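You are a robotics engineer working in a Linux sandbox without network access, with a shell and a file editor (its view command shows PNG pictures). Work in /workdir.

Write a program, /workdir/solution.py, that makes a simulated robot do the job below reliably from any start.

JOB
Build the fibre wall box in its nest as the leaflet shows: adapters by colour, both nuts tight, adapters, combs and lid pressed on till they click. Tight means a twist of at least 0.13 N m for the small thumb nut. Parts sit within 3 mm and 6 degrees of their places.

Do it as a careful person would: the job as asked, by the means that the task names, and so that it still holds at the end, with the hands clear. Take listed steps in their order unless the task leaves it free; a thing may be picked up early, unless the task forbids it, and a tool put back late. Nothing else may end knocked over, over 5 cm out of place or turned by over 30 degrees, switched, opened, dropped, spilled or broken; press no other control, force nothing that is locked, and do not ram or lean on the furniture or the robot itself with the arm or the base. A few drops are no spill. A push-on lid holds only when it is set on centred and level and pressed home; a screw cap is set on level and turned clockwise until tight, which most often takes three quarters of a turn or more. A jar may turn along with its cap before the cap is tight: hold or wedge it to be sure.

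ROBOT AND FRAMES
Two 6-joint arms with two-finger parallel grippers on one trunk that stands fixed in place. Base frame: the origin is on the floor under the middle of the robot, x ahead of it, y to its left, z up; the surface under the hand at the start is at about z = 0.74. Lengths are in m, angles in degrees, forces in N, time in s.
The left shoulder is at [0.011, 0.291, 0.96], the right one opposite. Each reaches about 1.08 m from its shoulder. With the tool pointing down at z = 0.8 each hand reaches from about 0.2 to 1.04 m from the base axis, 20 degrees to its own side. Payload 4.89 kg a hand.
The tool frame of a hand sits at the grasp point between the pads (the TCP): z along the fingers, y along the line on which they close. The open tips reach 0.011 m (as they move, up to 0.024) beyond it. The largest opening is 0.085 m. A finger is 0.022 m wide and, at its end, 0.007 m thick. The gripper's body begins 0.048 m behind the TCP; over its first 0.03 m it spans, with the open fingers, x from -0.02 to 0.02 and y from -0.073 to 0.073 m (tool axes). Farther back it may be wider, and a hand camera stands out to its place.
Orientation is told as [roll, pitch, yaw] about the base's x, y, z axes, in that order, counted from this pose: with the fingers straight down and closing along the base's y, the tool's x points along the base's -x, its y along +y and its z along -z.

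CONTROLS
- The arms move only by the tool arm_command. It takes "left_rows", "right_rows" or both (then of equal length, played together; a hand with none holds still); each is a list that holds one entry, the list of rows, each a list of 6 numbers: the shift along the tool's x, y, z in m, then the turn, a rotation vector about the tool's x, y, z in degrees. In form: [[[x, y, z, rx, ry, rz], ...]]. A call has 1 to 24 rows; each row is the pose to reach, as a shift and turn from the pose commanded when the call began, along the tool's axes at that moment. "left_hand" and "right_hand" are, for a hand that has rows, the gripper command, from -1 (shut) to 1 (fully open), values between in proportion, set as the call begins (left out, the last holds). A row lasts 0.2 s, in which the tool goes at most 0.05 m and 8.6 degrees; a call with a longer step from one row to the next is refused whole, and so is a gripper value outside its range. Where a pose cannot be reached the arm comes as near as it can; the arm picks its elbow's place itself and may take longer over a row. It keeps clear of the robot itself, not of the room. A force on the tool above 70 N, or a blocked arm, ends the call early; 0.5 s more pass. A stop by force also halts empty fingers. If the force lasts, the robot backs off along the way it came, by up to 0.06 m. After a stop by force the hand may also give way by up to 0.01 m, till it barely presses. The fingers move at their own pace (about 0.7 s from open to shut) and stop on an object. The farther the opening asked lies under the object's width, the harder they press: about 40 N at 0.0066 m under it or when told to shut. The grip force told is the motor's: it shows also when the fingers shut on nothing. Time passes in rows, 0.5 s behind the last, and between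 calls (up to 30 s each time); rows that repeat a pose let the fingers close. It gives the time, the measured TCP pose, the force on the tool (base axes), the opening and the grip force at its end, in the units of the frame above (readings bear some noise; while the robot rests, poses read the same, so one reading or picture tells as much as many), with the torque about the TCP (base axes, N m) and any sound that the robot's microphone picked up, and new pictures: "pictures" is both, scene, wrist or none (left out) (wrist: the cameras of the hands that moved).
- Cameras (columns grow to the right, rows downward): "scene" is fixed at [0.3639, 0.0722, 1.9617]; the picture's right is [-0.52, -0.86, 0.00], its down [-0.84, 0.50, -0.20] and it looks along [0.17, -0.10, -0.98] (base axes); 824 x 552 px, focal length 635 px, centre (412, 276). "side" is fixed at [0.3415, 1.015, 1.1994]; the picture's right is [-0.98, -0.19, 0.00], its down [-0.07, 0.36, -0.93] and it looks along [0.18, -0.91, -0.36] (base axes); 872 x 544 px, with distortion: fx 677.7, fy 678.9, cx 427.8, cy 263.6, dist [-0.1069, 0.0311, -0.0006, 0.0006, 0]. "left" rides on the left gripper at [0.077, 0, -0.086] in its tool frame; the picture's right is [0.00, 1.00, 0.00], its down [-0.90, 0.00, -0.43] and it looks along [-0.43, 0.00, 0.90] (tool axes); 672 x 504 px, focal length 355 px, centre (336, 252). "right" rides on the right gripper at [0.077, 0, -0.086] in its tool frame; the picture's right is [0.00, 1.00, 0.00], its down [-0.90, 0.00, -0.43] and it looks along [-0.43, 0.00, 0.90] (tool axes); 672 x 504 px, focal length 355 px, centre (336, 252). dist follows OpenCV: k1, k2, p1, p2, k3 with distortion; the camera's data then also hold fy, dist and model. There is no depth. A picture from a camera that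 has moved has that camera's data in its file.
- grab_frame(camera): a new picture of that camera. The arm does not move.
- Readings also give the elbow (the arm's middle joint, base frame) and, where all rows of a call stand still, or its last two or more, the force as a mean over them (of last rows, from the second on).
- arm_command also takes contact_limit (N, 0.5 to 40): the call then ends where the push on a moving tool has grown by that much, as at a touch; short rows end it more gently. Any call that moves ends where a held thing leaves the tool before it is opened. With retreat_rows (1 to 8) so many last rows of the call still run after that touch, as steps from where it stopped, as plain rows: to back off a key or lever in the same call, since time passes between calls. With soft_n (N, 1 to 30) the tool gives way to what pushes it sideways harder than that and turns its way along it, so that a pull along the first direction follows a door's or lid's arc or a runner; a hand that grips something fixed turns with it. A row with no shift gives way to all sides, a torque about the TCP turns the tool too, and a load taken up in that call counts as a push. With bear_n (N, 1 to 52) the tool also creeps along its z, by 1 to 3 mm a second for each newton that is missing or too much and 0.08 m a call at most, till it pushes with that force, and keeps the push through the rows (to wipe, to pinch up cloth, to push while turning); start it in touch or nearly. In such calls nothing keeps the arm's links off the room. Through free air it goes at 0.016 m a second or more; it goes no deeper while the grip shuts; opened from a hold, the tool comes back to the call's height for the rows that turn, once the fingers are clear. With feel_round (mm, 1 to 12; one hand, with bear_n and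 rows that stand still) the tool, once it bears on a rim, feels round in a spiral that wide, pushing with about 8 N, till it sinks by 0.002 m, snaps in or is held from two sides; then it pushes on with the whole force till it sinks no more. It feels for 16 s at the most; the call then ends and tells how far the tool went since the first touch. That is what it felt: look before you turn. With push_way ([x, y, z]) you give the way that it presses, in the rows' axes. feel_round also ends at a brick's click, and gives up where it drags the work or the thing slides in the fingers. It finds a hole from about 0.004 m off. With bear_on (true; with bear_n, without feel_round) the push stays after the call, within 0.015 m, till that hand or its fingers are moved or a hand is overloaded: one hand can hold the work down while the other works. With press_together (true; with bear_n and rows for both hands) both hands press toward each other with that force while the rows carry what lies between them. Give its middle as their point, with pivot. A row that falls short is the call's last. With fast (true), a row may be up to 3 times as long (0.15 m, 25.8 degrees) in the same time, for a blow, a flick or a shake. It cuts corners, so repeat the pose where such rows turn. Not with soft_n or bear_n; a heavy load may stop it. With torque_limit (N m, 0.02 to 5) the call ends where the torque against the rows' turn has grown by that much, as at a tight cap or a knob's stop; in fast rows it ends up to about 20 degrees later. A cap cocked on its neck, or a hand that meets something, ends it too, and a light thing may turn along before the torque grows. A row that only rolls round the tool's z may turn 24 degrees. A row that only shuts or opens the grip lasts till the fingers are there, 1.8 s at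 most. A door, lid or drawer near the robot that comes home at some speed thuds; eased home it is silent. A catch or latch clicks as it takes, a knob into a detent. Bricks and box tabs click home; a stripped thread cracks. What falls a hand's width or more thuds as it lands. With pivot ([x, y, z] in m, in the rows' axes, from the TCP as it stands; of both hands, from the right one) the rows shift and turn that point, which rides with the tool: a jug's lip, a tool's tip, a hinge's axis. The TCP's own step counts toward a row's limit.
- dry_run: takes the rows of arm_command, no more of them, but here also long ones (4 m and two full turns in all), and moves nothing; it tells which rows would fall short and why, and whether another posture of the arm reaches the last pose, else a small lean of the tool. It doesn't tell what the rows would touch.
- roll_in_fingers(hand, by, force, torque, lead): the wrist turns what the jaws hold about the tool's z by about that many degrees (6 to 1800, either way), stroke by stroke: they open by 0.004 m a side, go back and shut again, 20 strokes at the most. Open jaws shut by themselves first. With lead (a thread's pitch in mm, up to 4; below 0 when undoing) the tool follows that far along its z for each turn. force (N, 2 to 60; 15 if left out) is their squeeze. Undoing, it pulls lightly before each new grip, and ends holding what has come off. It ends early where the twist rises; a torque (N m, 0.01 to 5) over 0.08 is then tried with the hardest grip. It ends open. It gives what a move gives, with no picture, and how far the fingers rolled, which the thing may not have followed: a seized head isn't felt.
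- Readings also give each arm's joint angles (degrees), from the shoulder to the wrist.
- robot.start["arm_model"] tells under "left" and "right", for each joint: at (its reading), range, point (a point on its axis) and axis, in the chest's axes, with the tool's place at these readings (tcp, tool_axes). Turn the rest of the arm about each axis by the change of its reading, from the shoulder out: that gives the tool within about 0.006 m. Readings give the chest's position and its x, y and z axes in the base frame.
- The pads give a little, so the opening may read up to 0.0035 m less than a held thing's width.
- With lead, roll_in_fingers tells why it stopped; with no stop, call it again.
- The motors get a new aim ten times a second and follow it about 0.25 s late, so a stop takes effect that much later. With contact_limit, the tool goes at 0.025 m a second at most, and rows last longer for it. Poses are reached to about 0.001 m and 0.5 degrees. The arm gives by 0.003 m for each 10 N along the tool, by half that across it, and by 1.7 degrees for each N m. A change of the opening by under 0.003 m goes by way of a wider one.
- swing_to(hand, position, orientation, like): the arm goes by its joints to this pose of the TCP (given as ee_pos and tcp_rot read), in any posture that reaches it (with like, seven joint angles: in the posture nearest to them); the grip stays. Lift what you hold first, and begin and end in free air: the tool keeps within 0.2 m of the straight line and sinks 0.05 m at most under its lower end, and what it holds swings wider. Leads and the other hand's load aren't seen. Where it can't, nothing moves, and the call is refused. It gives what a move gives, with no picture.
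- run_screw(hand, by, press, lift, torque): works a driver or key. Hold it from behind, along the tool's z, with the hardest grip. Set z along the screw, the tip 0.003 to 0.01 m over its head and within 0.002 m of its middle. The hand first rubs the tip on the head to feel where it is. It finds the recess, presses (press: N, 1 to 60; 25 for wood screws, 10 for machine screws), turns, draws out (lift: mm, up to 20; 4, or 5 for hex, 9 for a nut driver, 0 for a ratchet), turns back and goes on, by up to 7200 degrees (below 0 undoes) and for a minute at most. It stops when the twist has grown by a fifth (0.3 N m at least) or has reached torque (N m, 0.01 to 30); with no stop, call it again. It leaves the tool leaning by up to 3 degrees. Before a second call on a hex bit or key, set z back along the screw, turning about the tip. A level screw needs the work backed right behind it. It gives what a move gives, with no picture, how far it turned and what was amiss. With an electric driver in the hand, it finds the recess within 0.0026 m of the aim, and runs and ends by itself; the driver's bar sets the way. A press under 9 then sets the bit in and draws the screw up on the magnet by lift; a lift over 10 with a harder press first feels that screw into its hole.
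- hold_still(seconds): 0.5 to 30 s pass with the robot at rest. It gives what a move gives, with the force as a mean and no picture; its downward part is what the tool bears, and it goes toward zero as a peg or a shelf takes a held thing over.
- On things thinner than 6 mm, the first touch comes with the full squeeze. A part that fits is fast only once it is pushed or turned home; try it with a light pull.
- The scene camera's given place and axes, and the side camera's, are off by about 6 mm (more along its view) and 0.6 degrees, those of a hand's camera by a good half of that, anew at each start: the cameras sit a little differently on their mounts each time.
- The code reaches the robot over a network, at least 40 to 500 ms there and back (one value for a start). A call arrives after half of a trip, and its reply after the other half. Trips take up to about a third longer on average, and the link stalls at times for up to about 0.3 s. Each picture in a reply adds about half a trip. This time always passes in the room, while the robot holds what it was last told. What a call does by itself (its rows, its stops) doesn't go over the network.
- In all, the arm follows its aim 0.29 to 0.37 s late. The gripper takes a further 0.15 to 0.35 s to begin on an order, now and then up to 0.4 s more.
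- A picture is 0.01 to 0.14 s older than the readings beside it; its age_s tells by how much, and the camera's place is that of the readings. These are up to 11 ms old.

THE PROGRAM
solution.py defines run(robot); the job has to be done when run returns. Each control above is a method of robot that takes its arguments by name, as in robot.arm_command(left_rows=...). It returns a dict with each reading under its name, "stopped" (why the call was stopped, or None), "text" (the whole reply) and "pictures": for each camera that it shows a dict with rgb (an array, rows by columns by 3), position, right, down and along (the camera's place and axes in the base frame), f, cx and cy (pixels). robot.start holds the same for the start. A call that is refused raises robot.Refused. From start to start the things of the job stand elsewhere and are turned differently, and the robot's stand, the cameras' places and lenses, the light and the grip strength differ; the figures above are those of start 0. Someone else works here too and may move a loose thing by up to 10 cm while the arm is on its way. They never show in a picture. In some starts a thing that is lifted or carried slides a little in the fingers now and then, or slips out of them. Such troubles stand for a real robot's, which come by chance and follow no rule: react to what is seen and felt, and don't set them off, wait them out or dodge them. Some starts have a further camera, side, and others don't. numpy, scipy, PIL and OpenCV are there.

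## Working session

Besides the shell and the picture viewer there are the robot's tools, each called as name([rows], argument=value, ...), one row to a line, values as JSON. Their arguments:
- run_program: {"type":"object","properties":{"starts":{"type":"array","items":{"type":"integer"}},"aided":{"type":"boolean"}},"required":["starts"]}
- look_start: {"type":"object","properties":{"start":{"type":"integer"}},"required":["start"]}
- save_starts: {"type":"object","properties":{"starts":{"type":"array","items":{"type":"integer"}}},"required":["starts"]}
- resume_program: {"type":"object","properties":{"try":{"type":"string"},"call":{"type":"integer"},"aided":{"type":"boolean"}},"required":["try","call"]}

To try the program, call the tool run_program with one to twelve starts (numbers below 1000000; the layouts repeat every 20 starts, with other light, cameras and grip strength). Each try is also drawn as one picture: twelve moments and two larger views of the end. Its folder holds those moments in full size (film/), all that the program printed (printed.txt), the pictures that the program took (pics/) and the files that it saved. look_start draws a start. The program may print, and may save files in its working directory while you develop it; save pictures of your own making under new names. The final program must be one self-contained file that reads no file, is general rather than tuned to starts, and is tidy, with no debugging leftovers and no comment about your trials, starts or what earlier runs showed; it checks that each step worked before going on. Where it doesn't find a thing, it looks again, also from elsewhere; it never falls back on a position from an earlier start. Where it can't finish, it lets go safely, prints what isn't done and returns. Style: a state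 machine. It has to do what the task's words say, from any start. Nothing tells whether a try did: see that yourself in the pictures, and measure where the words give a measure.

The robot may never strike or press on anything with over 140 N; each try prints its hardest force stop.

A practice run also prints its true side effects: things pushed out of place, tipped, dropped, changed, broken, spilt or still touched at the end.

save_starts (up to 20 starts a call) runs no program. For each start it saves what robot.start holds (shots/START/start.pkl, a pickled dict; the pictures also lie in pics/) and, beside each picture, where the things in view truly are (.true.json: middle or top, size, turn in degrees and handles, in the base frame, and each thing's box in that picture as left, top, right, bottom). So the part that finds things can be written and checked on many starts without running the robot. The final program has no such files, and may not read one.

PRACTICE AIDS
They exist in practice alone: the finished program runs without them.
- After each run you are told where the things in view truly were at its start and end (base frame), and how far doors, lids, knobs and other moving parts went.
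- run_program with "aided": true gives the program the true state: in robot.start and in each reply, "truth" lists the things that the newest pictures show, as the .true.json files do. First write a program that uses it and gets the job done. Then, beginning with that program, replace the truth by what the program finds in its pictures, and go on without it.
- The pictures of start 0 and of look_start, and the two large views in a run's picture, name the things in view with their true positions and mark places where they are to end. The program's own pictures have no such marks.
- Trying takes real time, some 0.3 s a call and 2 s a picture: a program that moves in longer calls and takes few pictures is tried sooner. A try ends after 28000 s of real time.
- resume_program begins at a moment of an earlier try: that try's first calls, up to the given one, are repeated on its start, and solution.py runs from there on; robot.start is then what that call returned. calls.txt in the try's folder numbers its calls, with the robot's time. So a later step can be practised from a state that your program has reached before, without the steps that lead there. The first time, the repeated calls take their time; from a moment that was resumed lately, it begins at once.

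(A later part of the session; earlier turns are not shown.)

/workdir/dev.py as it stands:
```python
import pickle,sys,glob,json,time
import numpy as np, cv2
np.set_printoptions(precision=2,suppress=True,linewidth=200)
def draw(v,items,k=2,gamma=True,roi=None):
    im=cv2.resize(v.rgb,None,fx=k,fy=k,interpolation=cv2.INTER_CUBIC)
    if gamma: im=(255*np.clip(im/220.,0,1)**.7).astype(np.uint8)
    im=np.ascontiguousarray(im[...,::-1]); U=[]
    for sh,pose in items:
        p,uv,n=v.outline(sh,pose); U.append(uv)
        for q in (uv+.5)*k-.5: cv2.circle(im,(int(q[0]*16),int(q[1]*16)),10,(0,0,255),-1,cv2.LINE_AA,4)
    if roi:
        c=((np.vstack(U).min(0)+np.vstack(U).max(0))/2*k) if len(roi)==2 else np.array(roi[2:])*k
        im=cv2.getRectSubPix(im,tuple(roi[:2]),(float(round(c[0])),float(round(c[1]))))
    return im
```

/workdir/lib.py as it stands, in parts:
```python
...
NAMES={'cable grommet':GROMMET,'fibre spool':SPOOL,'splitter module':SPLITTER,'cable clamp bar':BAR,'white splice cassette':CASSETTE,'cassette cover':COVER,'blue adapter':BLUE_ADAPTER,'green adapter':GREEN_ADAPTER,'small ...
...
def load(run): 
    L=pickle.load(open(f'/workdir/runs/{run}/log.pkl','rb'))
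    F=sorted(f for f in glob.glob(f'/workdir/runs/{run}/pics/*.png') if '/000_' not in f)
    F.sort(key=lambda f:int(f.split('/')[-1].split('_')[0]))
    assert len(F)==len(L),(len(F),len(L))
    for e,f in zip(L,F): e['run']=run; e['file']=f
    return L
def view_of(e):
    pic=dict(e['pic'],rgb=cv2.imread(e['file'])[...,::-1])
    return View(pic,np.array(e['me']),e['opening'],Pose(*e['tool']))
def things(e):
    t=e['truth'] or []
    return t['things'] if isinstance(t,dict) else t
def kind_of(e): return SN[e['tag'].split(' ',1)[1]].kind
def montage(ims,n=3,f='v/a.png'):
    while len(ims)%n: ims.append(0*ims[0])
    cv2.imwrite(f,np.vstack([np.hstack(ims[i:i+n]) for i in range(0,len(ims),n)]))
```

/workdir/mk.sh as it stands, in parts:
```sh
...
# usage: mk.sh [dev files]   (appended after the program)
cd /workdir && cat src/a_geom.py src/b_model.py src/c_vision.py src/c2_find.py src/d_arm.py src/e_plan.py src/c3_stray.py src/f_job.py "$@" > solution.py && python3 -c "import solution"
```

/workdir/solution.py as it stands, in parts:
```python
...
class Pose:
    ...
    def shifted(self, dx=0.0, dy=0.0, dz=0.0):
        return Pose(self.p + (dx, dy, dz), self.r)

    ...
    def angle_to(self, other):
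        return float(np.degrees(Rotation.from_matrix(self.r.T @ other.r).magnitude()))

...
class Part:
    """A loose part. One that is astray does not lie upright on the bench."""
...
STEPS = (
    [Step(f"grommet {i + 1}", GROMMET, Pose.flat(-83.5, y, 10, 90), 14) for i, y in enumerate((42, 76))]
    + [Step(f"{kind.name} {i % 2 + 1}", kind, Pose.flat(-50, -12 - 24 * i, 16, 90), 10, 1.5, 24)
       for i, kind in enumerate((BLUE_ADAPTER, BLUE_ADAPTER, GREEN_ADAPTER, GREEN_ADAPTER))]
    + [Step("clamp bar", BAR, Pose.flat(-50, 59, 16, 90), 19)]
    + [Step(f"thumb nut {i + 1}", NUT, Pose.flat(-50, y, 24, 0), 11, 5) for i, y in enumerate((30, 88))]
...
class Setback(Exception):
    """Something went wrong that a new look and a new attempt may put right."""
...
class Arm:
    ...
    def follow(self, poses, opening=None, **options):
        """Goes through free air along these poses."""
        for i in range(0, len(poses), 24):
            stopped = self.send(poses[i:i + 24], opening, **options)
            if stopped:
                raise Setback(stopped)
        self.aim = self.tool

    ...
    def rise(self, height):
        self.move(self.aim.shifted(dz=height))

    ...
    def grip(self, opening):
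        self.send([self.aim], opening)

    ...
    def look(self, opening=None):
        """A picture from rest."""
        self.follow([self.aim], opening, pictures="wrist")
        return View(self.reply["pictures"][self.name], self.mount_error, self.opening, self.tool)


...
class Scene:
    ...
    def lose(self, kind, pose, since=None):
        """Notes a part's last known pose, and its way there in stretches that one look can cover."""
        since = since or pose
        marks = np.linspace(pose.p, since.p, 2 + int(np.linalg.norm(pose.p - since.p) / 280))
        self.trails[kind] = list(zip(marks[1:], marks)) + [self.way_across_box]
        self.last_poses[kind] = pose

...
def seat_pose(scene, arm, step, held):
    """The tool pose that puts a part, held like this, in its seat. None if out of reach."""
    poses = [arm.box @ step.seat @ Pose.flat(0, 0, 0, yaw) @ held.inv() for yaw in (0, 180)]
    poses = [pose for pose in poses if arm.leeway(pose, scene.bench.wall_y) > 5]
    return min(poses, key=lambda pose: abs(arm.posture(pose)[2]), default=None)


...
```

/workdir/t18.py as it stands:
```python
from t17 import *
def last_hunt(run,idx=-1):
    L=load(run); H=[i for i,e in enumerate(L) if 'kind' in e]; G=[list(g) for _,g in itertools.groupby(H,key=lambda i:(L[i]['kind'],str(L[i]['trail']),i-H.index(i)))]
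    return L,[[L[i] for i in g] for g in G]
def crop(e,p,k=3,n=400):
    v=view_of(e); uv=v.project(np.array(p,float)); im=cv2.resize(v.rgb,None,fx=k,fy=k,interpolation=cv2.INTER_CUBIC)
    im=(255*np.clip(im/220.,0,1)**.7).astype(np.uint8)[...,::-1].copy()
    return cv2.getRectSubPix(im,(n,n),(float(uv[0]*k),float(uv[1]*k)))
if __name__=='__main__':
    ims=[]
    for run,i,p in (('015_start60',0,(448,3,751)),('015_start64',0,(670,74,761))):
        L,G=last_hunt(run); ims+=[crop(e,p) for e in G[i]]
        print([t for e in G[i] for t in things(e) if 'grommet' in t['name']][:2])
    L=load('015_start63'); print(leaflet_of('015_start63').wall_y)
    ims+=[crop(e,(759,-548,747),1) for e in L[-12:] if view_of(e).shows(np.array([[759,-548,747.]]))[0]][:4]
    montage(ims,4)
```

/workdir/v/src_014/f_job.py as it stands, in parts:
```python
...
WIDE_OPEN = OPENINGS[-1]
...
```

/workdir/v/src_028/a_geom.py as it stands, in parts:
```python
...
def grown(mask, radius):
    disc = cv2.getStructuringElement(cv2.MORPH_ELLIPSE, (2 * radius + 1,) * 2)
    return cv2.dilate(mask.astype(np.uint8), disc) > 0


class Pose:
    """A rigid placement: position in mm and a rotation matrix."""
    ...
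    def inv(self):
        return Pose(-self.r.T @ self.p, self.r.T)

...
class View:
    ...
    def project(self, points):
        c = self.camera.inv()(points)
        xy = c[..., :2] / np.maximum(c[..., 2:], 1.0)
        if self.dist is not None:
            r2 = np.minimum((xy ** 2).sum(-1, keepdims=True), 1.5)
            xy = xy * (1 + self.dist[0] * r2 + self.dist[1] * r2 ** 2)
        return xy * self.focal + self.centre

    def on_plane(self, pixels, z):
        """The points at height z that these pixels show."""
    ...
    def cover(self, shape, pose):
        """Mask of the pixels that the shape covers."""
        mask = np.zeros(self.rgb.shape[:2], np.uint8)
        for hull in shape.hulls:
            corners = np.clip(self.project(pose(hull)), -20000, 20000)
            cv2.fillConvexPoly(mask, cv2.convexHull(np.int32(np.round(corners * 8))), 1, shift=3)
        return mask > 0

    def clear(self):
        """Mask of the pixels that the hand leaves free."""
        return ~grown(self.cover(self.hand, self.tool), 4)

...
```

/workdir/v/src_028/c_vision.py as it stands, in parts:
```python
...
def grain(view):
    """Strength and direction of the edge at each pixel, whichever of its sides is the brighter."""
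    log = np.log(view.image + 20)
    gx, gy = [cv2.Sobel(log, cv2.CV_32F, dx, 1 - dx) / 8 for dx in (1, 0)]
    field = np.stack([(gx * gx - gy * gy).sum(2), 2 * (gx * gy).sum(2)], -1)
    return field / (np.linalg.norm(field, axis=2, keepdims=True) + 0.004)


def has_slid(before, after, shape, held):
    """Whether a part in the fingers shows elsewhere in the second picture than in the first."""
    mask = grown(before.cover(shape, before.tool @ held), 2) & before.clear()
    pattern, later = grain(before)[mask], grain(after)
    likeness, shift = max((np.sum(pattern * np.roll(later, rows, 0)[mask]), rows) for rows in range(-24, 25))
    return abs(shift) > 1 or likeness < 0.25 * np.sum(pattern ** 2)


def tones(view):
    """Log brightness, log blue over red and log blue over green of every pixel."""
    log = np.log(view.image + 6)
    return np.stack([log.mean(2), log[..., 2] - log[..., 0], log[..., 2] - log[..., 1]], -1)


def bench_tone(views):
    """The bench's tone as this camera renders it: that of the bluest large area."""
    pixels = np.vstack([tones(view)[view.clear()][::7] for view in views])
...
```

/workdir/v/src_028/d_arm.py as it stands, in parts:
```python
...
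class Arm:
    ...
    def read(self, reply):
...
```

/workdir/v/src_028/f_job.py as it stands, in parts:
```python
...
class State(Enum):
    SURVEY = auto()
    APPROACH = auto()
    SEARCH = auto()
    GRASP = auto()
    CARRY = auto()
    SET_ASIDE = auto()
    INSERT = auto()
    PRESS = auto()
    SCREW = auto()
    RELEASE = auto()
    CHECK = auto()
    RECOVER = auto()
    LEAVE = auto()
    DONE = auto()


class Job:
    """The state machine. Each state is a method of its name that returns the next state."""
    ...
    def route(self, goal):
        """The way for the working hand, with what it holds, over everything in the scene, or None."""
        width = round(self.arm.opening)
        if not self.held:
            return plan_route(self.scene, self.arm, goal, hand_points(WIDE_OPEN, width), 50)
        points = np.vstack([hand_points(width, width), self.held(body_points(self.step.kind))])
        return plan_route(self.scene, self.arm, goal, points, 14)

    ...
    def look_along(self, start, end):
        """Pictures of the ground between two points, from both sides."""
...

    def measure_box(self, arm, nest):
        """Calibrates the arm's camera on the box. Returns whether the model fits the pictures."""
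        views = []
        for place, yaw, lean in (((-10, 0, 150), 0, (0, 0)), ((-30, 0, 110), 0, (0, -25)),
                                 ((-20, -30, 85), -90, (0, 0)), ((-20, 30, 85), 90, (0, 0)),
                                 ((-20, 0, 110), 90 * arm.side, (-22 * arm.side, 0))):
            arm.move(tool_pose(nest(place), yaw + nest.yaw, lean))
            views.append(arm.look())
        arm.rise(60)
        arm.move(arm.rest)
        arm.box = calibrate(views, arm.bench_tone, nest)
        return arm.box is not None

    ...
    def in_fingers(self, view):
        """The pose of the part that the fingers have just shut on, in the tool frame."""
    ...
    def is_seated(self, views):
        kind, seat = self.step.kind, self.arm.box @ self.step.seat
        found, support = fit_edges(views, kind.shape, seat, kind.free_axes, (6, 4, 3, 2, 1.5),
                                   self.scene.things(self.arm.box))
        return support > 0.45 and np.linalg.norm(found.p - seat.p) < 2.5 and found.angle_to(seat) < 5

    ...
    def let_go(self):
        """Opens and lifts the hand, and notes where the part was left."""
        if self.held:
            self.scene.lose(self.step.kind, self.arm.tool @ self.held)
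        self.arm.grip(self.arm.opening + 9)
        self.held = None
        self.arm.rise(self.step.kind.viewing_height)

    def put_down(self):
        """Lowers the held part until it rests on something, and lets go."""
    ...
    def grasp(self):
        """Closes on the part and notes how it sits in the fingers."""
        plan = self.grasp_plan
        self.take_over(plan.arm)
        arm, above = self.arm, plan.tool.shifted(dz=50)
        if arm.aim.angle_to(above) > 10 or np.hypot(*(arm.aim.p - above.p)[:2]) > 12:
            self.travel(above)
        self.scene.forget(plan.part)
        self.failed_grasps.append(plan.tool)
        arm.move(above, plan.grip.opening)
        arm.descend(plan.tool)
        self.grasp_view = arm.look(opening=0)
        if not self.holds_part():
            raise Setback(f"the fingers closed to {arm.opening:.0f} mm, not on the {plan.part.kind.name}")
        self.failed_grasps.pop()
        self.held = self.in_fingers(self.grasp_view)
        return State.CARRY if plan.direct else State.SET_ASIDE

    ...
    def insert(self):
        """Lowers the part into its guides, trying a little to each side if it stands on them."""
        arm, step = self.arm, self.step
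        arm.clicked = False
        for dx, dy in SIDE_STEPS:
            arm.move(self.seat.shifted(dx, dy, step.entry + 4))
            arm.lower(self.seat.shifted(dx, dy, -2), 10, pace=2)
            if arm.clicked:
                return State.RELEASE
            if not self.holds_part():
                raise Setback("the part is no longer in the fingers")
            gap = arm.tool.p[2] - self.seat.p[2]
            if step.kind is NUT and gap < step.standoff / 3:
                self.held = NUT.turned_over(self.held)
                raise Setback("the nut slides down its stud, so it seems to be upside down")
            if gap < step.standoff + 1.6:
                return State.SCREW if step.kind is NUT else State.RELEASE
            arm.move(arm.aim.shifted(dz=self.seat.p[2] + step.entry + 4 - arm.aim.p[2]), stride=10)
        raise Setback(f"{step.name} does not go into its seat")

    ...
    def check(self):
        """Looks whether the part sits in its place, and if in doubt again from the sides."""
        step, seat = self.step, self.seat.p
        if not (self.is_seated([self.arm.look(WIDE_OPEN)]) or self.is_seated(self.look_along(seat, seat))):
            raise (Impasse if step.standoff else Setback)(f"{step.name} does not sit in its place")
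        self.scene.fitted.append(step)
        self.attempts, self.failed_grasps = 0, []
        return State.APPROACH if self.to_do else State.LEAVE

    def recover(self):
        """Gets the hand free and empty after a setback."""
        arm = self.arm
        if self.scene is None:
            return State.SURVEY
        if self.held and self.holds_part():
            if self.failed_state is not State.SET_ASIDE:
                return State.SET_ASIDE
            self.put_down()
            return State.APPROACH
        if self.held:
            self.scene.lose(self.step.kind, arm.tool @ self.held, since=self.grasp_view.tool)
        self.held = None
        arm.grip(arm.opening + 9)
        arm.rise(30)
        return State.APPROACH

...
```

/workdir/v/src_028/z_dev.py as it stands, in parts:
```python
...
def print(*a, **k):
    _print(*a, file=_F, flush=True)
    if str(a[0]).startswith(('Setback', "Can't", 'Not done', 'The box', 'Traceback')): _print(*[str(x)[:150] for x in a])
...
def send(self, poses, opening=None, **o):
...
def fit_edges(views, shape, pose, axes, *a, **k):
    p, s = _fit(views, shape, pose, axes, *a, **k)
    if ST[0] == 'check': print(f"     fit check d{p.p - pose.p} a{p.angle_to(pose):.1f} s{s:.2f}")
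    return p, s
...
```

```bash
cd /workdir; for r in 027_start1034 018_start94; do awk '/^GRASP cassette cover/{n++} n==2' runs/$r/dev.txt | cut -c1-170 | head -44; echo; done
cat > t47.py <<'E'
from lib import *
ims=[]
for r in ('027_start1034','018_start94'):
    L=load(r); i=[k for k,e in enumerate(L) if e['tag']=='carry cassette cover'][0]
    for e in L[i-1:i+1]: ims.append(cv2.imread(e['file'])); print(e['tag'],e['call'],[ (t['name'],np.round(np.array(t['centre'])*1000,1),t['yaw']) for t in things(e) if t['name']=='cassette cover'],e['tool'][0])
montage(ims,2)
E
python3 t47.py
```

```text
GRASP cassette cover
   #400 t910 r n3 p[ 828.3 -155.2  810.5] d[-0.2  0.4 -0.7] a0.0 F[ 0.6  0.5 -0.2] T-0.01 w69.1 g0 69.80000000000001  
   #401 t913 r n13 p[ 828.3 -156.5  768.7] d[-0.2 -0.9  0.5] a0.1 F[ 0.  -0.1 -0.1] T0.00 w69.1 g0   
   #402 t915 r n4 p[ 828.3 -156.4  760.9] d[-0.2 -0.8 -0.3] a0.1 F[ 0.4 -0.1 -0.1] T0.01 w69.1 g0   
   #403 t917 r n1 p[ 828.3 -156.3  761.1] d[0.  0.1 0.2] a0.1 F[0.1 0.1 0.1] T0.02 w55.9 g39 0  
  held [-0.4  0.  21.2] 0.0 180.0
CARRY cassette cover
   #404 t922 r n20 p[782.7  45.5 820.8] d[-0.6  0.9 -0.4] a0.3 F[ 0.1 -0.2 -0.7] T0.00 w55.9 g37   
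   #405 t923 r n1 p[782.8  45.4 821.1] d[ 0.1 -0.1  0.3] a0.1 F[ 0.1 -0.2 -0.1] T0.03 w55.9 g37   
     slid False
INSERT cassette cover
   #406 t924 r n1 p[783.4  45.  814.6] d[ 0.1  0.4 19.4] a0.4 F[-0.4  0.8 -0.8] T0.03 w55.9 g36   
   #407 t927 r n13 p[784.   44.7 800.6] d[0.7 0.1 5.4] a0.3 F[-0.7  0.4  0.1] T0.00 w55.9 g36   stopped in row 12 (right hand): the force on the tool changed by as much a
   #408 t929 r n4 p[784.   45.6 814.6] d[ 0.7  1.  19.4] a0.3 F[-0.1 -0.5 -0.6] T0.01 w55.9 g36   
   #409 t930 r n1 p[784.9  44.8 815.8] d[ 1.6  0.2 20.6] a0.3 F[ 0.2 -0.6 -0.6] T0.01 w55.9 g37   
   #410 t933 r n14 p[783.5  45.  800.7] d[0.2 0.4 5.5] a0.3 F[ 1.  -0.3  0.7] T0.03 w55.9 g36   stopped in row 13 (right hand): the force on the tool changed by as much a
   #411 t935 r n4 p[783.3  45.  815.2] d[ 0.   0.4 20. ] a0.3 F[ 0.   0.3 -0.4] T0.00 w55.9 g36   
   #412 t936 r n1 p[782.6  44.3 815. ] d[-0.7 -0.3 19.8] a0.4 F[ 0.6 -0.8 -0.3] T-0.03 w55.9 g36   
   #413 t939 r n13 p[782.8  44.3 800.9] d[-0.5 -0.3  5.7] a0.1 F[1.6 1.4 0.7] T-0.01 w55.9 g36   stopped in row 12 (right hand): the force on the tool changed by as much 
   #414 t941 r n4 p[782.8  44.  814.5] d[-0.5 -0.6 19.3] a0.1 F[-0.5  0.1  0.2] T-0.01 w55.9 g37   
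   #415 t942 r n1 p[783.7  44.7 815.4] d[ 0.4  0.1 20.2] a0.1 F[ 0.3 -0.2 -0.6] T0.02 w55.9 g36   
   #416 t945 r n14 p[784.   44.5 800.7] d[ 0.7 -0.1  5.5] a0.2 F[-1.2  0.3  0.3] T-0.05 w55.9 g36   stopped in row 13 (right hand): the force on the tool changed by as mu
   #417 t946 r n4 p[784.6  44.5 814.9] d[ 1.3 -0.1 19.7] a0.1 F[-0.3 -0.6 -1.5] T0.00 w55.9 g36   
   #418 t947 r n1 p[782.6  44.8 815.4] d[-0.7  0.2 20.2] a0.1 F[-0.4 -0.1  0.1] T-0.01 w55.9 g36   
   #419 t951 r n14 p[782.7  45.8 800.8] d[-0.6  1.2  5.6] a0.1 F[-0.7  0.   1.6] T-0.02 w55.9 g37   stopped in row 13 (right hand): the force on the tool changed by as mu
   #420 t952 r n4 p[782.4  45.7 815. ] d[-0.9  1.1 19.8] a0.1 F[0.2 0.4 0.2] T0.02 w55.9 g36   
   #421 t953 r n1 p[784.9  44.8 814.9] d[ 1.6  0.2 19.7] a0.1 F[ 0.3 -0.1 -0.4] T0.02 w55.9 g36   
   #422 t956 r n13 p[783.9  45.1 800.8] d[0.6 0.5 5.6] a0.2 F[-2.  -0.1  0.3] T-0.04 w55.9 g36   stopped in row 12 (right hand): the force on the tool changed by as much 
   #423 t958 r n4 p[785.   44.9 814.9] d[ 1.7  0.3 19.7] a0.1 F[-0.4  0.2  0.5] T-0.01 w55.9 g36   
   #424 t959 r n1 p[781.7  44.4 815.5] d[-1.6 -0.2 20.3] a0.1 F[ 0.7  0.2 -0.8] T0.01 w55.9 g36   
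   #425 t962 r n14 p[782.   45.  800.9] d[-1.3  0.4  5.7] a0.2 F[ 0.8  0.1 -0.3] T0.01 w55.9 g37   stopped in row 13 (right hand): the force on the tool changed by as muc
   #426 t964 r n4 p[782.   44.9 814.7] d[-1.3  0.3 19.5] a0.1 F[ 0.9  0.6 -0.6] T0.02 w55.9 g36   
   #427 t964 r n1 p[782.9  46.5 815.6] d[-0.4  1.9 20.4] a0.1 F[-0.4  0.2 -1.7] T0.02 w55.9 g36   
   #428 t968 r n14 p[784.1  45.7 800.9] d[0.8 1.1 5.7] a0.2 F[ 0.1 -0.3 -0.4] T-0.02 w55.9 g36   stopped in row 13 (right hand): the force on the tool changed by as much 
   #429 t969 r n4 p[783.6  45.7 815.1] d[ 0.3  1.1 19.9] a0.1 F[ 0.3 -0.3  0.2] T0.02 w55.9 g36   
   #430 t970 r n1 p[784.   42.7 814.8] d[ 0.7 -1.9 19.6] a0.1 F[0.3 0.4 0.1] T0.03 w55.9 g36   
   #431 t973 r n13 p[783.7  44.4 800.7] d[ 0.4 -0.2  5.5] a0.1 F[0.6 0.2 1.1] T-0.01 w55.9 g36   stopped in row 12 (right hand): the force on the tool changed by as much 
   #432 t975 r n4 p[783.5  44.5 815. ] d[ 0.2 -0.1 19.8] a0.1 F[0.5 0.6 0.3] T0.01 w55.9 g37   
Setback in INSERT: cassette cover does not go into its seat
RECOVER cassette cover
SET_ASIDE cassette cover
   #433 t977 r n8 p[727.6  44.5 814. ] d[140.9   0.   27.9] a0.2 F[1.2 0.4 0.3] T-0.03 w30.9 g2   stopped in row 6 (right hand): the held thing left the tool; the command
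Setback in SET_ASIDE: stopped in row 6 (right hand): the held thing left the tool; the commanded pose is now the measured one
RECOVER cassette cover

GRASP cassette cover
   #671 t1589 r n3 p[ 828.8 -154.2  811.4] d[1.4 0.1 0.3] a0.2 F[0.5 0.3 0. ] T-0.02 w69.1 g0 69.80000000000001  
   #672 t1592 r n13 p[ 826.6 -154.6  768.4] d[-0.8 -0.3  0.3] a0.6 F[-0.  -0.1 -0.2] T-0.03 w69.1 g0   
   #673 t1594 r n4 p[ 826.7 -153.4  761.2] d[-0.7  0.9  0.1] a0.1 F[ 0.4 -0.2 -0.2] T0.03 w69.1 g0   
   #674 t1596 r n1 p[ 826.7 -153.3  761.4] d[0.  0.1 0.2] a0.0 F[-0.2 -0.1  0.3] T0.03 w56.1 g22 0  
  held [-1.4  0.  21.5] 0.0 180.0
CARRY cassette cover
   #675 t1601 r n20 p[782.8  44.3 820.1] d[-0.   0.5 -1.4] a0.4 F[ 0.5  0.4 -0.7] T-0.04 w56.1 g22   
   #676 t1602 r n1 p[782.8  44.3 819.9] d[ 0.   0.  -0.2] a0.1 F[ 0.3  0.4 -0.6] T0.00 w56.1 g21   
     slid False
INSERT cassette cover
   #677 t1603 r n1 p[782.7  44.1 816.6] d[-0.1  0.3 21.1] a0.4 F[ 0.6 -0.2 -0.1] T0.02 w56.1 g21   
   #678 t1606 r n14 p[783.4  43.1 800.2] d[ 0.6 -0.7  4.7] a0.2 F[-0.3  0.4  1.2] T-0.03 w56.1 g21   stopped in row 13 (right hand): the force on the tool changed by as m
   #679 t1608 r n4 p[783.6  43.4 816. ] d[ 0.8 -0.4 20.5] a0.3 F[-0.4  0.3 -0.1] T0.01 w56.1 g21   
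   #680 t1609 r n1 p[783.6  44.7 815.3] d[ 0.8  0.9 19.8] a0.2 F[ 0.2 -0.3  0.4] T0.02 w56.1 g21   
   #681 t1612 r n13 p[783.7  43.4 800.3] d[ 0.9 -0.4  4.8] a0.4 F[-2.7  0.9  1. ] T-0.03 w56.1 g21   stopped in row 11 (right hand): the force on the tool changed by as m
   #682 t1613 r n4 p[783.6  43.8 816.2] d[ 0.8 -0.  20.7] a0.5 F[ 0.2  0.  -0.3] T0.01 w56.1 g21   
   #683 t1614 r n1 p[782.4  42.4 814.9] d[-0.4 -1.4 19.4] a0.2 F[-0.1 -0.4 -0.3] T0.01 w56.1 g21   
   #684 t1617 r n13 p[782.1  43.8 800.3] d[-0.7 -0.   4.8] a0.2 F[-2.3 -1.9  9.7] T-0.04 w56.1 g21   stopped in row 13 (right hand): the force on the tool changed by as m
   #685 t1619 r n4 p[782.2  44.  815.1] d[-0.6  0.2 19.6] a0.2 F[-0.2 -1.   0.5] T0.00 w56.1 g22   
   #686 t1620 r n1 p[782.9  43.2 816.1] d[ 0.1 -0.6 20.6] a0.2 F[ 0.6  0.1 -0.9] T0.01 w56.1 g21   
   #687 t1623 r n14 p[783.8  43.1 800.2] d[ 1.  -0.7  4.7] a0.3 F[-1.4  0.3  1. ] T-0.01 w56.1 g22   stopped in row 12 (right hand): the force on the tool changed by as m
   #688 t1624 r n4 p[784.2  43.1 815.6] d[ 1.4 -0.7 20.1] a0.3 F[ 0.2  0.8 -0.1] T0.00 w56.1 g22   
   #689 t1625 r n1 p[782.8  44.4 815.4] d[-0.   0.6 19.9] a0.3 F[-0.3 -1.1 -0.1] T0.00 w56.1 g22   
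   #690 t1628 r n13 p[782.1  44.5 800.2] d[-0.7  0.7  4.7] a0.4 F[-0.3 -1.8  0.6] T-0.02 w56.1 g22   stopped in row 12 (right hand): the force on the tool changed by as m
   #691 t1630 r n4 p[782.8  45.3 815.1] d[-0.   1.5 19.6] a0.4 F[-0.9  0.7 -0.7] T-0.01 w56.1 g21   
   #692 t1631 r n1 p[783.9  43.8 815.2] d[ 1.1 -0.  19.7] a0.3 F[ 0.9 -0.5 -0.9] T-0.03 w56.1 g22   
   #693 t1634 r n13 p[783.6  43.2 800.1] d[ 0.8 -0.6  4.6] a0.3 F[ 0.1 -0.1  0.5] T0.00 w56.1 g21   stopped in row 12 (right hand): the force on the tool changed by as mu
   #694 t1635 r n4 p[782.5  43.  814.6] d[-0.3 -0.8 19.1] a0.3 F[ 0.5 -0.4 -0.6] T0.02 w56.1 g21   
   #695 t1636 r n1 p[781.8  44.1 815.4] d[-1.   0.3 19.9] a0.3 F[-0.7  0.6  0.1] T0.03 w56.1 g21   
   #696 t1640 r n13 p[782.2  44.2 800.4] d[-0.6  0.4  4.9] a0.4 F[-2.  -1.5  9.6] T0.01 w56.1 g22   stopped in row 13 (right hand): the force on the tool changed by as mu
   #697 t1641 r n4 p[782.7  43.6 814.5] d[-0.1 -0.2 19. ] a0.4 F[-0.1 -0.1 -0.3] T0.01 w56.1 g22   
   #698 t1642 r n1 p[782.6  45.2 816.7] d[-0.2  1.4 21.2] a0.3 F[-0.1  0.5 -0.2] T-0.01 w56.1 g22   
   #699 t1645 r n14 p[783.5  45.1 800.3] d[0.7 1.3 4.8] a0.4 F[ 1.1 -0.6  0.9] T0.04 w56.1 g21   stopped in row 12 (right hand): the force on the tool changed by as much 
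   #700 t1647 r n4 p[783.3  47.2 814.9] d[ 0.5  3.4 19.4] a0.4 F[-0.6 -0.1  0.1] T-0.02 w56.1 g21   
   #701 t1648 r n1 p[783.2  42.3 815.5] d[ 0.4 -1.5 20. ] a0.3 F[ 1.1 -0.2 -0.3] T0.02 w56.1 g21   
   #702 t1650 r n13 p[782.   41.3 809.6] d[-0.8 -2.5 14.1] a0.1 F[-0.2  0.  -0.2] T0.01 w56.1 g21   stopped in row 8 (right hand): the force on the tool changed by as muc
   #703 t1651 r n2 p[782.   41.4 815.8] d[-0.8 -2.4 20.3] a0.1 F[-0.4  0.1  0.3] T0.03 w56.1 g21   
Setback in INSERT: cassette cover does not go into its seat
RECOVER cassette cover
SET_ASIDE cassette cover
   #704 t1654 r n8 p[589.3  46.  784.6] d[ 2.3  0.2 -1.4] a0.3 F[ 0.1  0.9 -0.3] T-0.02 w56.1 g22   
   #705 t1656 r n12 p[588.2  46.7 766.2] d[-1.1  0.7 10.3] a0.2 F[-0.1  0.2  0.2] T0.01 w56.1 g21   stopped in row 9 (right hand): the force on the tool changed by as muc
   #706 t1658 r n1 p[587.6  46.  766.1] d[-1.7  0.  -0.1] a0.2 F[ 0.1  0.2 -0.2] T-0.02 w65.3 g0 65.1  

grasp cassette cover 403 [('cassette cover', array([ 828., -156.,  745.]), -8.0)] [ 828.3 -156.3  761.1]
carry cassette cover 405 [('cassette cover', array([783.,  45., 799.]), 90.0)] [782.8  45.4 821.1]
grasp cassette cover 674 [('cassette cover', array([ 828., -154.,  745.]), -9.0)] [ 826.7 -153.3  761.4]
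carry cassette cover 676 [('cassette cover', array([783.,  45., 798.]), 90.0)] [782.8  44.3 819.9]
```

View /workdir/v/a.png

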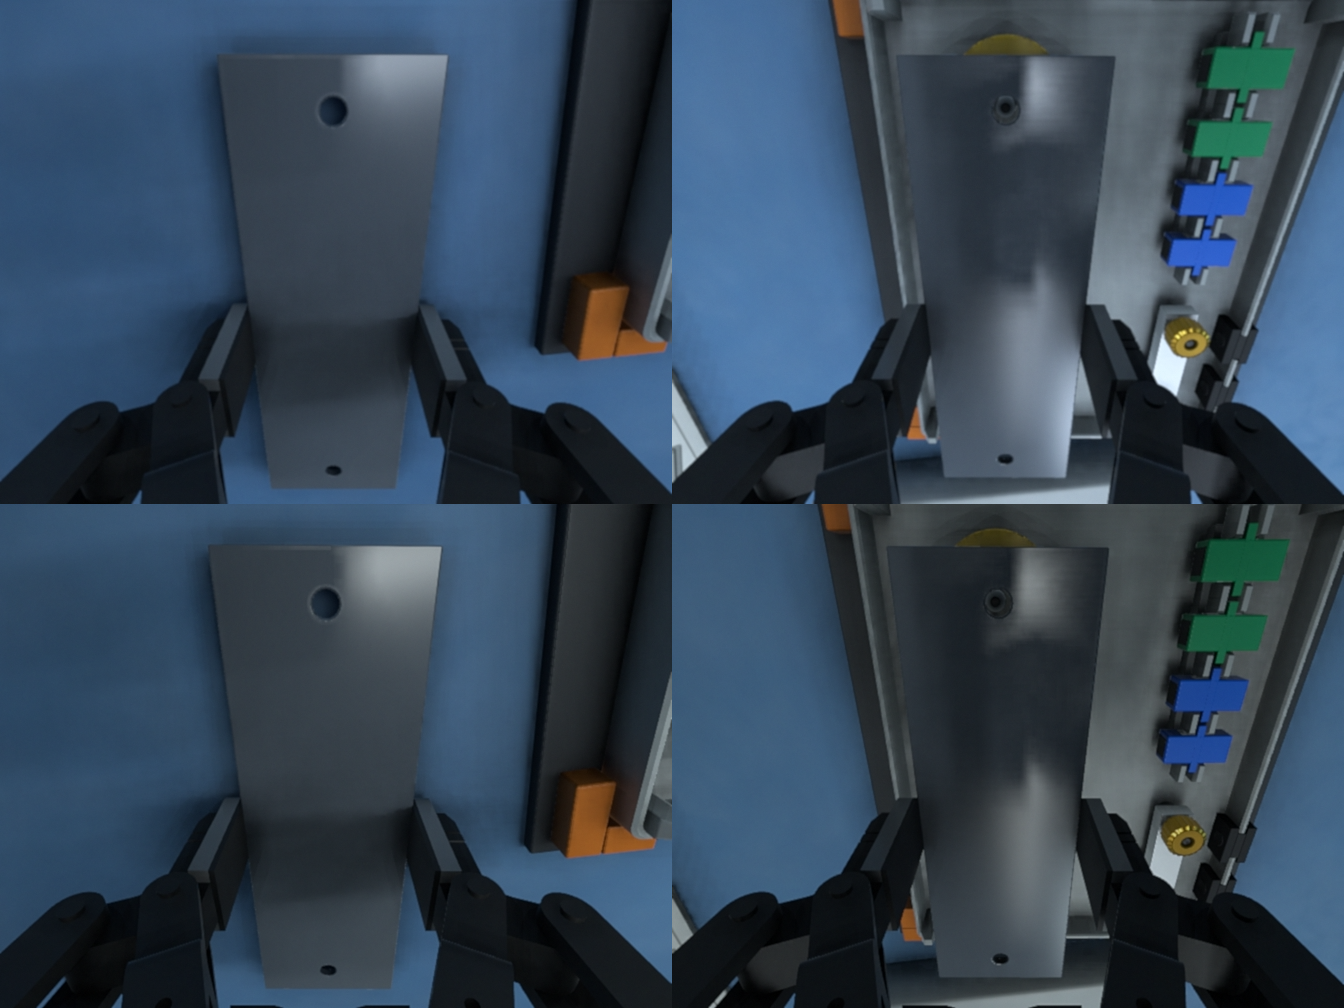

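```bash
cd /workdir; cat t26.py; cat > t48.py <<'E'
from lib import *
def slid2(before, after, shape, held):
    pose=before.tool@held
    mask = grown(before.cover(shape, pose), 2) & before.clear()
    pixels=np.argwhere(mask)[:,::-1]
    pattern, later = grain(before)[mask], grain(after)
    top=before.on_plane(pixels,pose.p[2]+shape.blocks[0,5] if len(shape.blocks) else pose.p[2]+shape.high[2])
    def like(uv):
        u,v=np.clip(np.int32(np.round(uv)),0,np.array(mask.shape[::-1])-1).T
        return np.sum(pattern*later[v,u])/np.sum(pattern**2)
    rows=[(like(pixels+(0,r)),r) for r in range(-24,25)]
    down=[(like(before.project(top-(0,0,d))),d) for d in np.arange(0,12,0.5)]
    return max(rows),max(down),rows[24][0]
for d in sorted(glob.glob('runs/018*')+glob.glob('runs/027*')):
    L=load(d[5:])
    for a,b in zip(L,L[1:]):
        if b['tag'].startswith('carry') and a['tag'].startswith('grasp') and b['held'] is not None:
            k=kind_of(b); off=[]
            for e in (a,b):
                T=Pose(*e['tool']).inv(); c=[T(np.array(t['centre'])*1000) for t in things(e) if NAMES.get(t['name']) is k]
                off.append(min(c,key=lambda p:np.linalg.norm(p-(0,0,18))) if c else np.full(3,np.nan))
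            A,B=view_of(a),view_of(b); held=Pose(*b['held'])
            r,dn,z=slid2(A,B,k.shape,held); t=off[1]-off[0]
            print(k.name.replace(' ','_'),'true %.1f %.1f %.1f'%tuple(t),'old',has_slid(A,B,k.shape,held),'rows %.2f %d'%r,'down %.2f %.1f'%dn,'zero %.2f'%z,'w %.1f'%(b['opening']-a['opening']),d[5:],b['call'],flush=True)
E
time python3 t48.py > v/slid.txt; wc -l v/slid.txt; awk '$7=="True" || $13>0.6 || $5>1.6 || $3>1.6 || $3<-1.6 || $3=="nan"' v/slid.txt | grep -v "^lid true nan nan nan old False rows 0.[0-9]* 0 down 0.[0-9]* 0.0"; echo; awk '{if(!($1 in m)||$15<m[$1])m[$1]=$15} END{for(k in m)print k,m[k]}' <(grep "old False" v/slid.txt)
```

```text
# all logged hunts -> v/hunts.pkl index ; python t26.py part nparts [absent]
from t18 import *
def all_hunts():
    H=[]
    for run,k,g,t in cases('014'):
        a,b=g[0]['trail']; a=a if np.linalg.norm(a-b)<300 else b+(a-b)*300/np.linalg.norm(a-b)
        H.append((run,k.name,g,t,(a,b)))
    for d in sorted(glob.glob('runs/01[5-9]*')+glob.glob('runs/02*')):
        run=os.path.basename(d)
        if not os.path.exists(d+'/log.pkl'): continue
        L,G=last_hunt(run); seen=[]
        for g in G:
            k=KN[g[0]['kind']]; known=[p[0] for n,p in g[0]['loose'] if n==k.name]+[(Pose(*g[0]['box'])@SN[n].seat).p for n in g[0]['fit'] if SN[n].kind is k]
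            ts=[t for e in g for t in things(e) if NAMES.get(t['name']) is k and not any(np.linalg.norm(np.array(t['centre'][:2])*1000-q[:2])<12 for q in known)]
            t=ts[0] if ts else None
            if t in seen and t: continue
            seen.append(t); H.append((run,k.name,g,t,g[0]['trail']))
    return H
if __name__=='__main__':
    if sys.argv[1]=='index': H=all_hunts(); pickle.dump(H,open('v/hunts.pkl','wb')); print(len(H)); sys.exit()
    H=pickle.load(open('v/hunts.pkl','rb')); sel=eval(sys.argv[1]); absent=len(sys.argv)>2; rng=np.random.default_rng(1)
    _c=Hunt.best_fit
    def cand(self,*a): r=_c(self,*a); self.fits=getattr(self,'fits',[])+[r]; return r
    Hunt.best_fit=cand
    for i in sel:
        if i>=len(H): break
        run,kn,g,t,trail=H[i]; k=KN[kn]; e=g[0]; sc=scene_of(e); V=[view_of(x) for x in g]; t0=time.time()
        if absent: k=[q for q in (GROMMET,BAR,SPLITTER,GROMMET,COVER,NUT,CASSETTE,BAR,COMB,BLUE_ADAPTER)[i%10:]+(GROMMET,BAR) if q is not k][0]; trail=sc.way_across_box if i%2 else trail
        h=Hunt(V,e['tone'],k,sc); p=h.find(trail,0.33); best=max(h.fits,key=lambda f:f[1]+f[2]); pose=p.pose if p else best[0]
        s,m=[(f[1],f[2]) for f in h.fits if f[0] is pose][0]
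        tilt=np.degrees(np.arccos(pose.r[2,2].clip(-1,1))); err=None if t is None else np.linalg.norm(pose(k.middle)-np.array(t['centre'])*1000)
        tt=t and t['tilt']; dt=None if t is None else (abs(tilt-tt) if k.sided else abs(min(tilt,180-tilt)-min(tt,180-tt)))
        ok='ok' if p and t and err<3 and dt<12 else 'none' if not p and not t else 'BAD' if p else 'MISS'
        print(i,run[-2:],k.name,('(real '+kn+') '+('FOUND' if p else '-')) if absent else ok,f's{s:.2f} m{m:.2f} tilt {tilt:.0f}/{tt} err',err and round(err,1),f'{time.time()-t0:.0f}s',flush=True)
418 v/slid.txt
green_adapter true -0.5 -0.2 3.0 old True rows 0.58 -4 down 0.61 2.5 zero 0.18 w 0.0 018_start94 270
cassette_cover true 0.7 0.2 5.5 old False rows 0.33 1 down 0.63 5.0 zero 0.31 w 0.0 018_start94 676
splitter true -0.2 0.2 1.8 old True rows 0.75 -2 down 0.77 1.5 zero 0.52 w 0.0 027_start1015 240
cassette_cover true -0.1 -0.4 6.0 old False rows 0.31 1 down 0.60 5.5 zero 0.30 w 0.0 027_start1034 405
splitter true -0.1 0.3 1.5 old True rows 0.69 -4 down 0.72 2.5 zero 0.38 w 0.0 027_start1057 256
lid true nan nan nan old True rows 0.28 -10 down 0.83 5.5 zero 0.21 w 0.0 027_start1084 380
green_adapter true 3.5 3.3 13.3 old True rows 0.07 -17 down 0.07 2.5 zero -0.03 w -24.5 027_start302 142
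splitter true -0.7 0.6 1.6 old True rows 0.74 -4 down 0.77 2.5 zero 0.40 w 0.0 027_start302 355

cassette_cover 0.30
green_adapter 0.49
lid 0.87
cassette 0.73
comb 0.79
splitter 0.74
spool 0.65
thumb_nut 0.46
blue_adapter 0.54
clamp_bar 0.43
grommet 0.57
real	1m12.740s
user	1m18.007s
sys	0m3.689s
```

```bash
cd /workdir; python3 - <<'E'
import re
p='src/c_vision.py'; s=open(p).read()
a=s.index('def has_slid'); b=s.index('def tones')
s=s[:a]+'''def has_slid(before, after, shape, held):
    """Whether a part shows farther down or along the fingers in the second picture than in the first."""
    pose = before.tool @ held
    rows, columns = np.argwhere(grown(before.cover(shape, pose), 2) & before.clear())[::2].T
    top = before.on_plane(np.stack([columns, rows], 1), pose.p[2] + shape.high[2])
    pattern, later = grain(before)[rows, columns], grain(after)

    def likeness(slide):
        u, v = np.clip(np.int32(before.project(top + slide) + 0.5), 0, np.array(later.shape[1::-1]) - 1).T
        return np.sum(pattern * later[v, u]) / np.sum(pattern ** 2)

    slide = max((d * axis for d in np.arange(-10, 10.1, 0.5) for axis in before.tool.r.T[::2]), key=likeness)
    return np.linalg.norm(slide) > 0.9 or likeness(slide) < 0.25


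'''+s[b:]
open(p,'w').write(s)
E
sed -i 's/^            r,dn,z=.*/            t0=time.time(); t=off[1]-off[0]; new=has_slid(A,B,k.shape,held)/; s/^            print(k.name.*/            print(k.name.replace(" ","_"),"true %.1f %.1f %.1f"%tuple(t),new,"%.2f"%(time.time()-t0),d[5:],b["call"],flush=True)/' t48.py; python3 t48.py > v/slid2.txt; grep True v/slid2.txt; sort -k7,7n v/slid2.txt | tail -2; grep -n "def scene_of" -A12 t18.py
```

```text
green_adapter true -0.5 -0.2 3.0 True 0.05 018_start94 270
cassette_cover true 0.7 0.2 5.5 True 0.19 018_start94 676
splitter true -0.2 0.2 1.8 True 0.06 027_start1015 240
cassette_cover true -0.1 -0.4 6.0 True 0.17 027_start1034 405
splitter true -0.1 0.3 1.5 True 0.06 027_start1057 256
lid true nan nan nan True 0.46 027_start1084 380
green_adapter true 3.5 3.3 13.3 True 0.05 027_start302 142
splitter true -0.7 0.6 1.6 True 0.06 027_start302 355
lid true nan nan nan False 0.51 018_start90 554
lid true nan nan nan False 0.55 018_start99 512
```

```bash
cd /workdir; python3 - <<'E'
p='src/f_job.py'; s=open(p).read()
def rep(a,b):
    global s
    assert s.count(a)==1,a
    s=s.replace(a,b)
rep("    RECOVER = auto()\n","    RECOVER = auto()\n    INSPECT = auto()\n")
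rep("""        self.held = self.in_fingers(self.grasp_view)
""","""        self.held, arm.clicked = self.in_fingers(self.grasp_view), False
""")
rep("""        arm, step = self.arm, self.step
        arm.clicked = False
        for dx""","""        arm, step = self.arm, self.step
        for dx""")
rep("""        step, seat = self.step, self.seat.p
        if not (self.is_seated([self.arm.look(WIDE_OPEN)]) or self.is_seated(self.look_along(seat, seat))):
""","""        step = self.step
        if not (self.is_seated([self.arm.look(WIDE_OPEN)]) or self.is_seated(self.look_at_seat())):
""")
rep("""    def measure_box(self""","""    def look_at_seat(self):
        spot = self.arm.box(self.step.seat.p)
        return self.look_along(spot, spot)

    def measure_box(self""")
rep("""            if self.failed_state is not State.SET_ASIDE:
                return State.SET_ASIDE
""","""            if self.failed_state is not State.SET_ASIDE:
                arm.rise(15)
                return State.SET_ASIDE
""")
rep("""        if self.held:
            self.scene.lose(self.step.kind, arm.tool @ self.held, since=self.grasp_view.tool)
        self.held = None
        arm.grip(arm.opening + 9)
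        arm.rise(30)
        return State.APPROACH
""","""        slipped_over_box = self.held and np.hypot(*(arm.tool.p - arm.box.p)[:2]) < 200
        if self.held:
            self.scene.lose(self.step.kind, arm.tool @ self.held, since=self.grasp_view.tool)
        self.held = None
        arm.grip(arm.opening + 9)
        arm.rise(30)
        return State.INSPECT if slipped_over_box else State.APPROACH

    def inspect(self):
        \"\"\"Looks whether a part that slipped fell into its own seat. Unless it is home, it is taken anew.\"\"\"
        arm, step = self.arm, self.step
        seat, standoff = arm.box @ step.seat, step.standoff * (not arm.clicked)
        pose, support = fit_edges(self.look_at_seat(), step.kind.shape, seat.shifted(dz=standoff), np.eye(6),
                                  (4, 3, 2, 1.5), self.scene.things(arm.box))
        if support > 0.65 and pose.p[2] > seat.p[2] - 2:
            if not standoff and np.linalg.norm(pose.p - seat.p) < 2 and pose.tilt < 3:
                return State.CHECK
            self.scene.loose.append(Part(step.kind, pose, np.inf, astray=True))
        return State.APPROACH
""")
open(p,'w').write(s)
p='src/z_dev.py'; s=open(p).read()
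rep("""    if ST[0] == 'check': print(""","""    if ST[0] == 'inspect': print(f"     fit inspect {JOB[0].step.name} d{p.p - (JOB[0].arm.box @ JOB[0].step.seat).p} tilt{p.tilt:.1f} a{p.angle_to(pose):.1f} s{s:.2f} views {len(views)} clicked {JOB[0].arm.clicked}")
    if ST[0] == 'check': print(""")
open(p,'w').write(s)
E
cat > ex/seatdrop.py <<'E'


# dev: forced drops over or near the seat
FATE = {}
def fate(job):
    if not FATE:
        b = job.arm.box.p; rng = FATE['rng'] = np.random.default_rng(int(abs(b[0] * 1000 + b[1] * 77777)))
        names = [s.name for s in STEPS]; big = ['cassette', 'cassette cover', 'lid']
        for n in big + list(rng.permutation([n for n in names if n not in big]))[:4]: FATE[n] = int(rng.choice([0, 0, 0, 2, 3, 4]))
        print('FATE', {str(k): v for k, v in FATE.items() if k != 'rng'})
    return FATE.get(job.step.name)
_carry = Job.carry
def carry(self):
    arm, step = self.arm, self.step
    early = fate(self)
    if early is None: return _carry(self)
    FATE[step.name] = None
    self.seat = seat_pose(self.scene, arm, step, self.held); width = round(arm.opening)
    rows = self.route(self.seat.shifted(dz=step.entry + 10)); i = len(rows) - early
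    print('FORCED drop', step.name, early)
    arm.follow(rows[:i]); arm.send([arm.aim], opening=width + 12); arm.grip(0)
    raise Setback('forced drop')
Job.carry = carry
ATTEMPTS_PER_STEP = 25
E
sed -i '/^    return _print\|^    if str(a\[0\])/s/.*/    if str(a[0]).startswith(("Can'"'"'t", "Not done", "The box", "Traceback")): _print(*[str(x)[:150] for x in a])/' src/z_dev.py; sed -n 6,10p src/z_dev.py
./mk.sh src/z_dev.py ex/seatdrop.py
```

```text
_F = open('dev.txt', 'w'); _print = print
def print(*a, **k):
    _print(*a, file=_F, flush=True)
    if str(a[0]).startswith(("Can't", "Not done", "The box", "Traceback")): _print(*[str(x)[:150] for x in a])
_tighten = Arm.tighten
```

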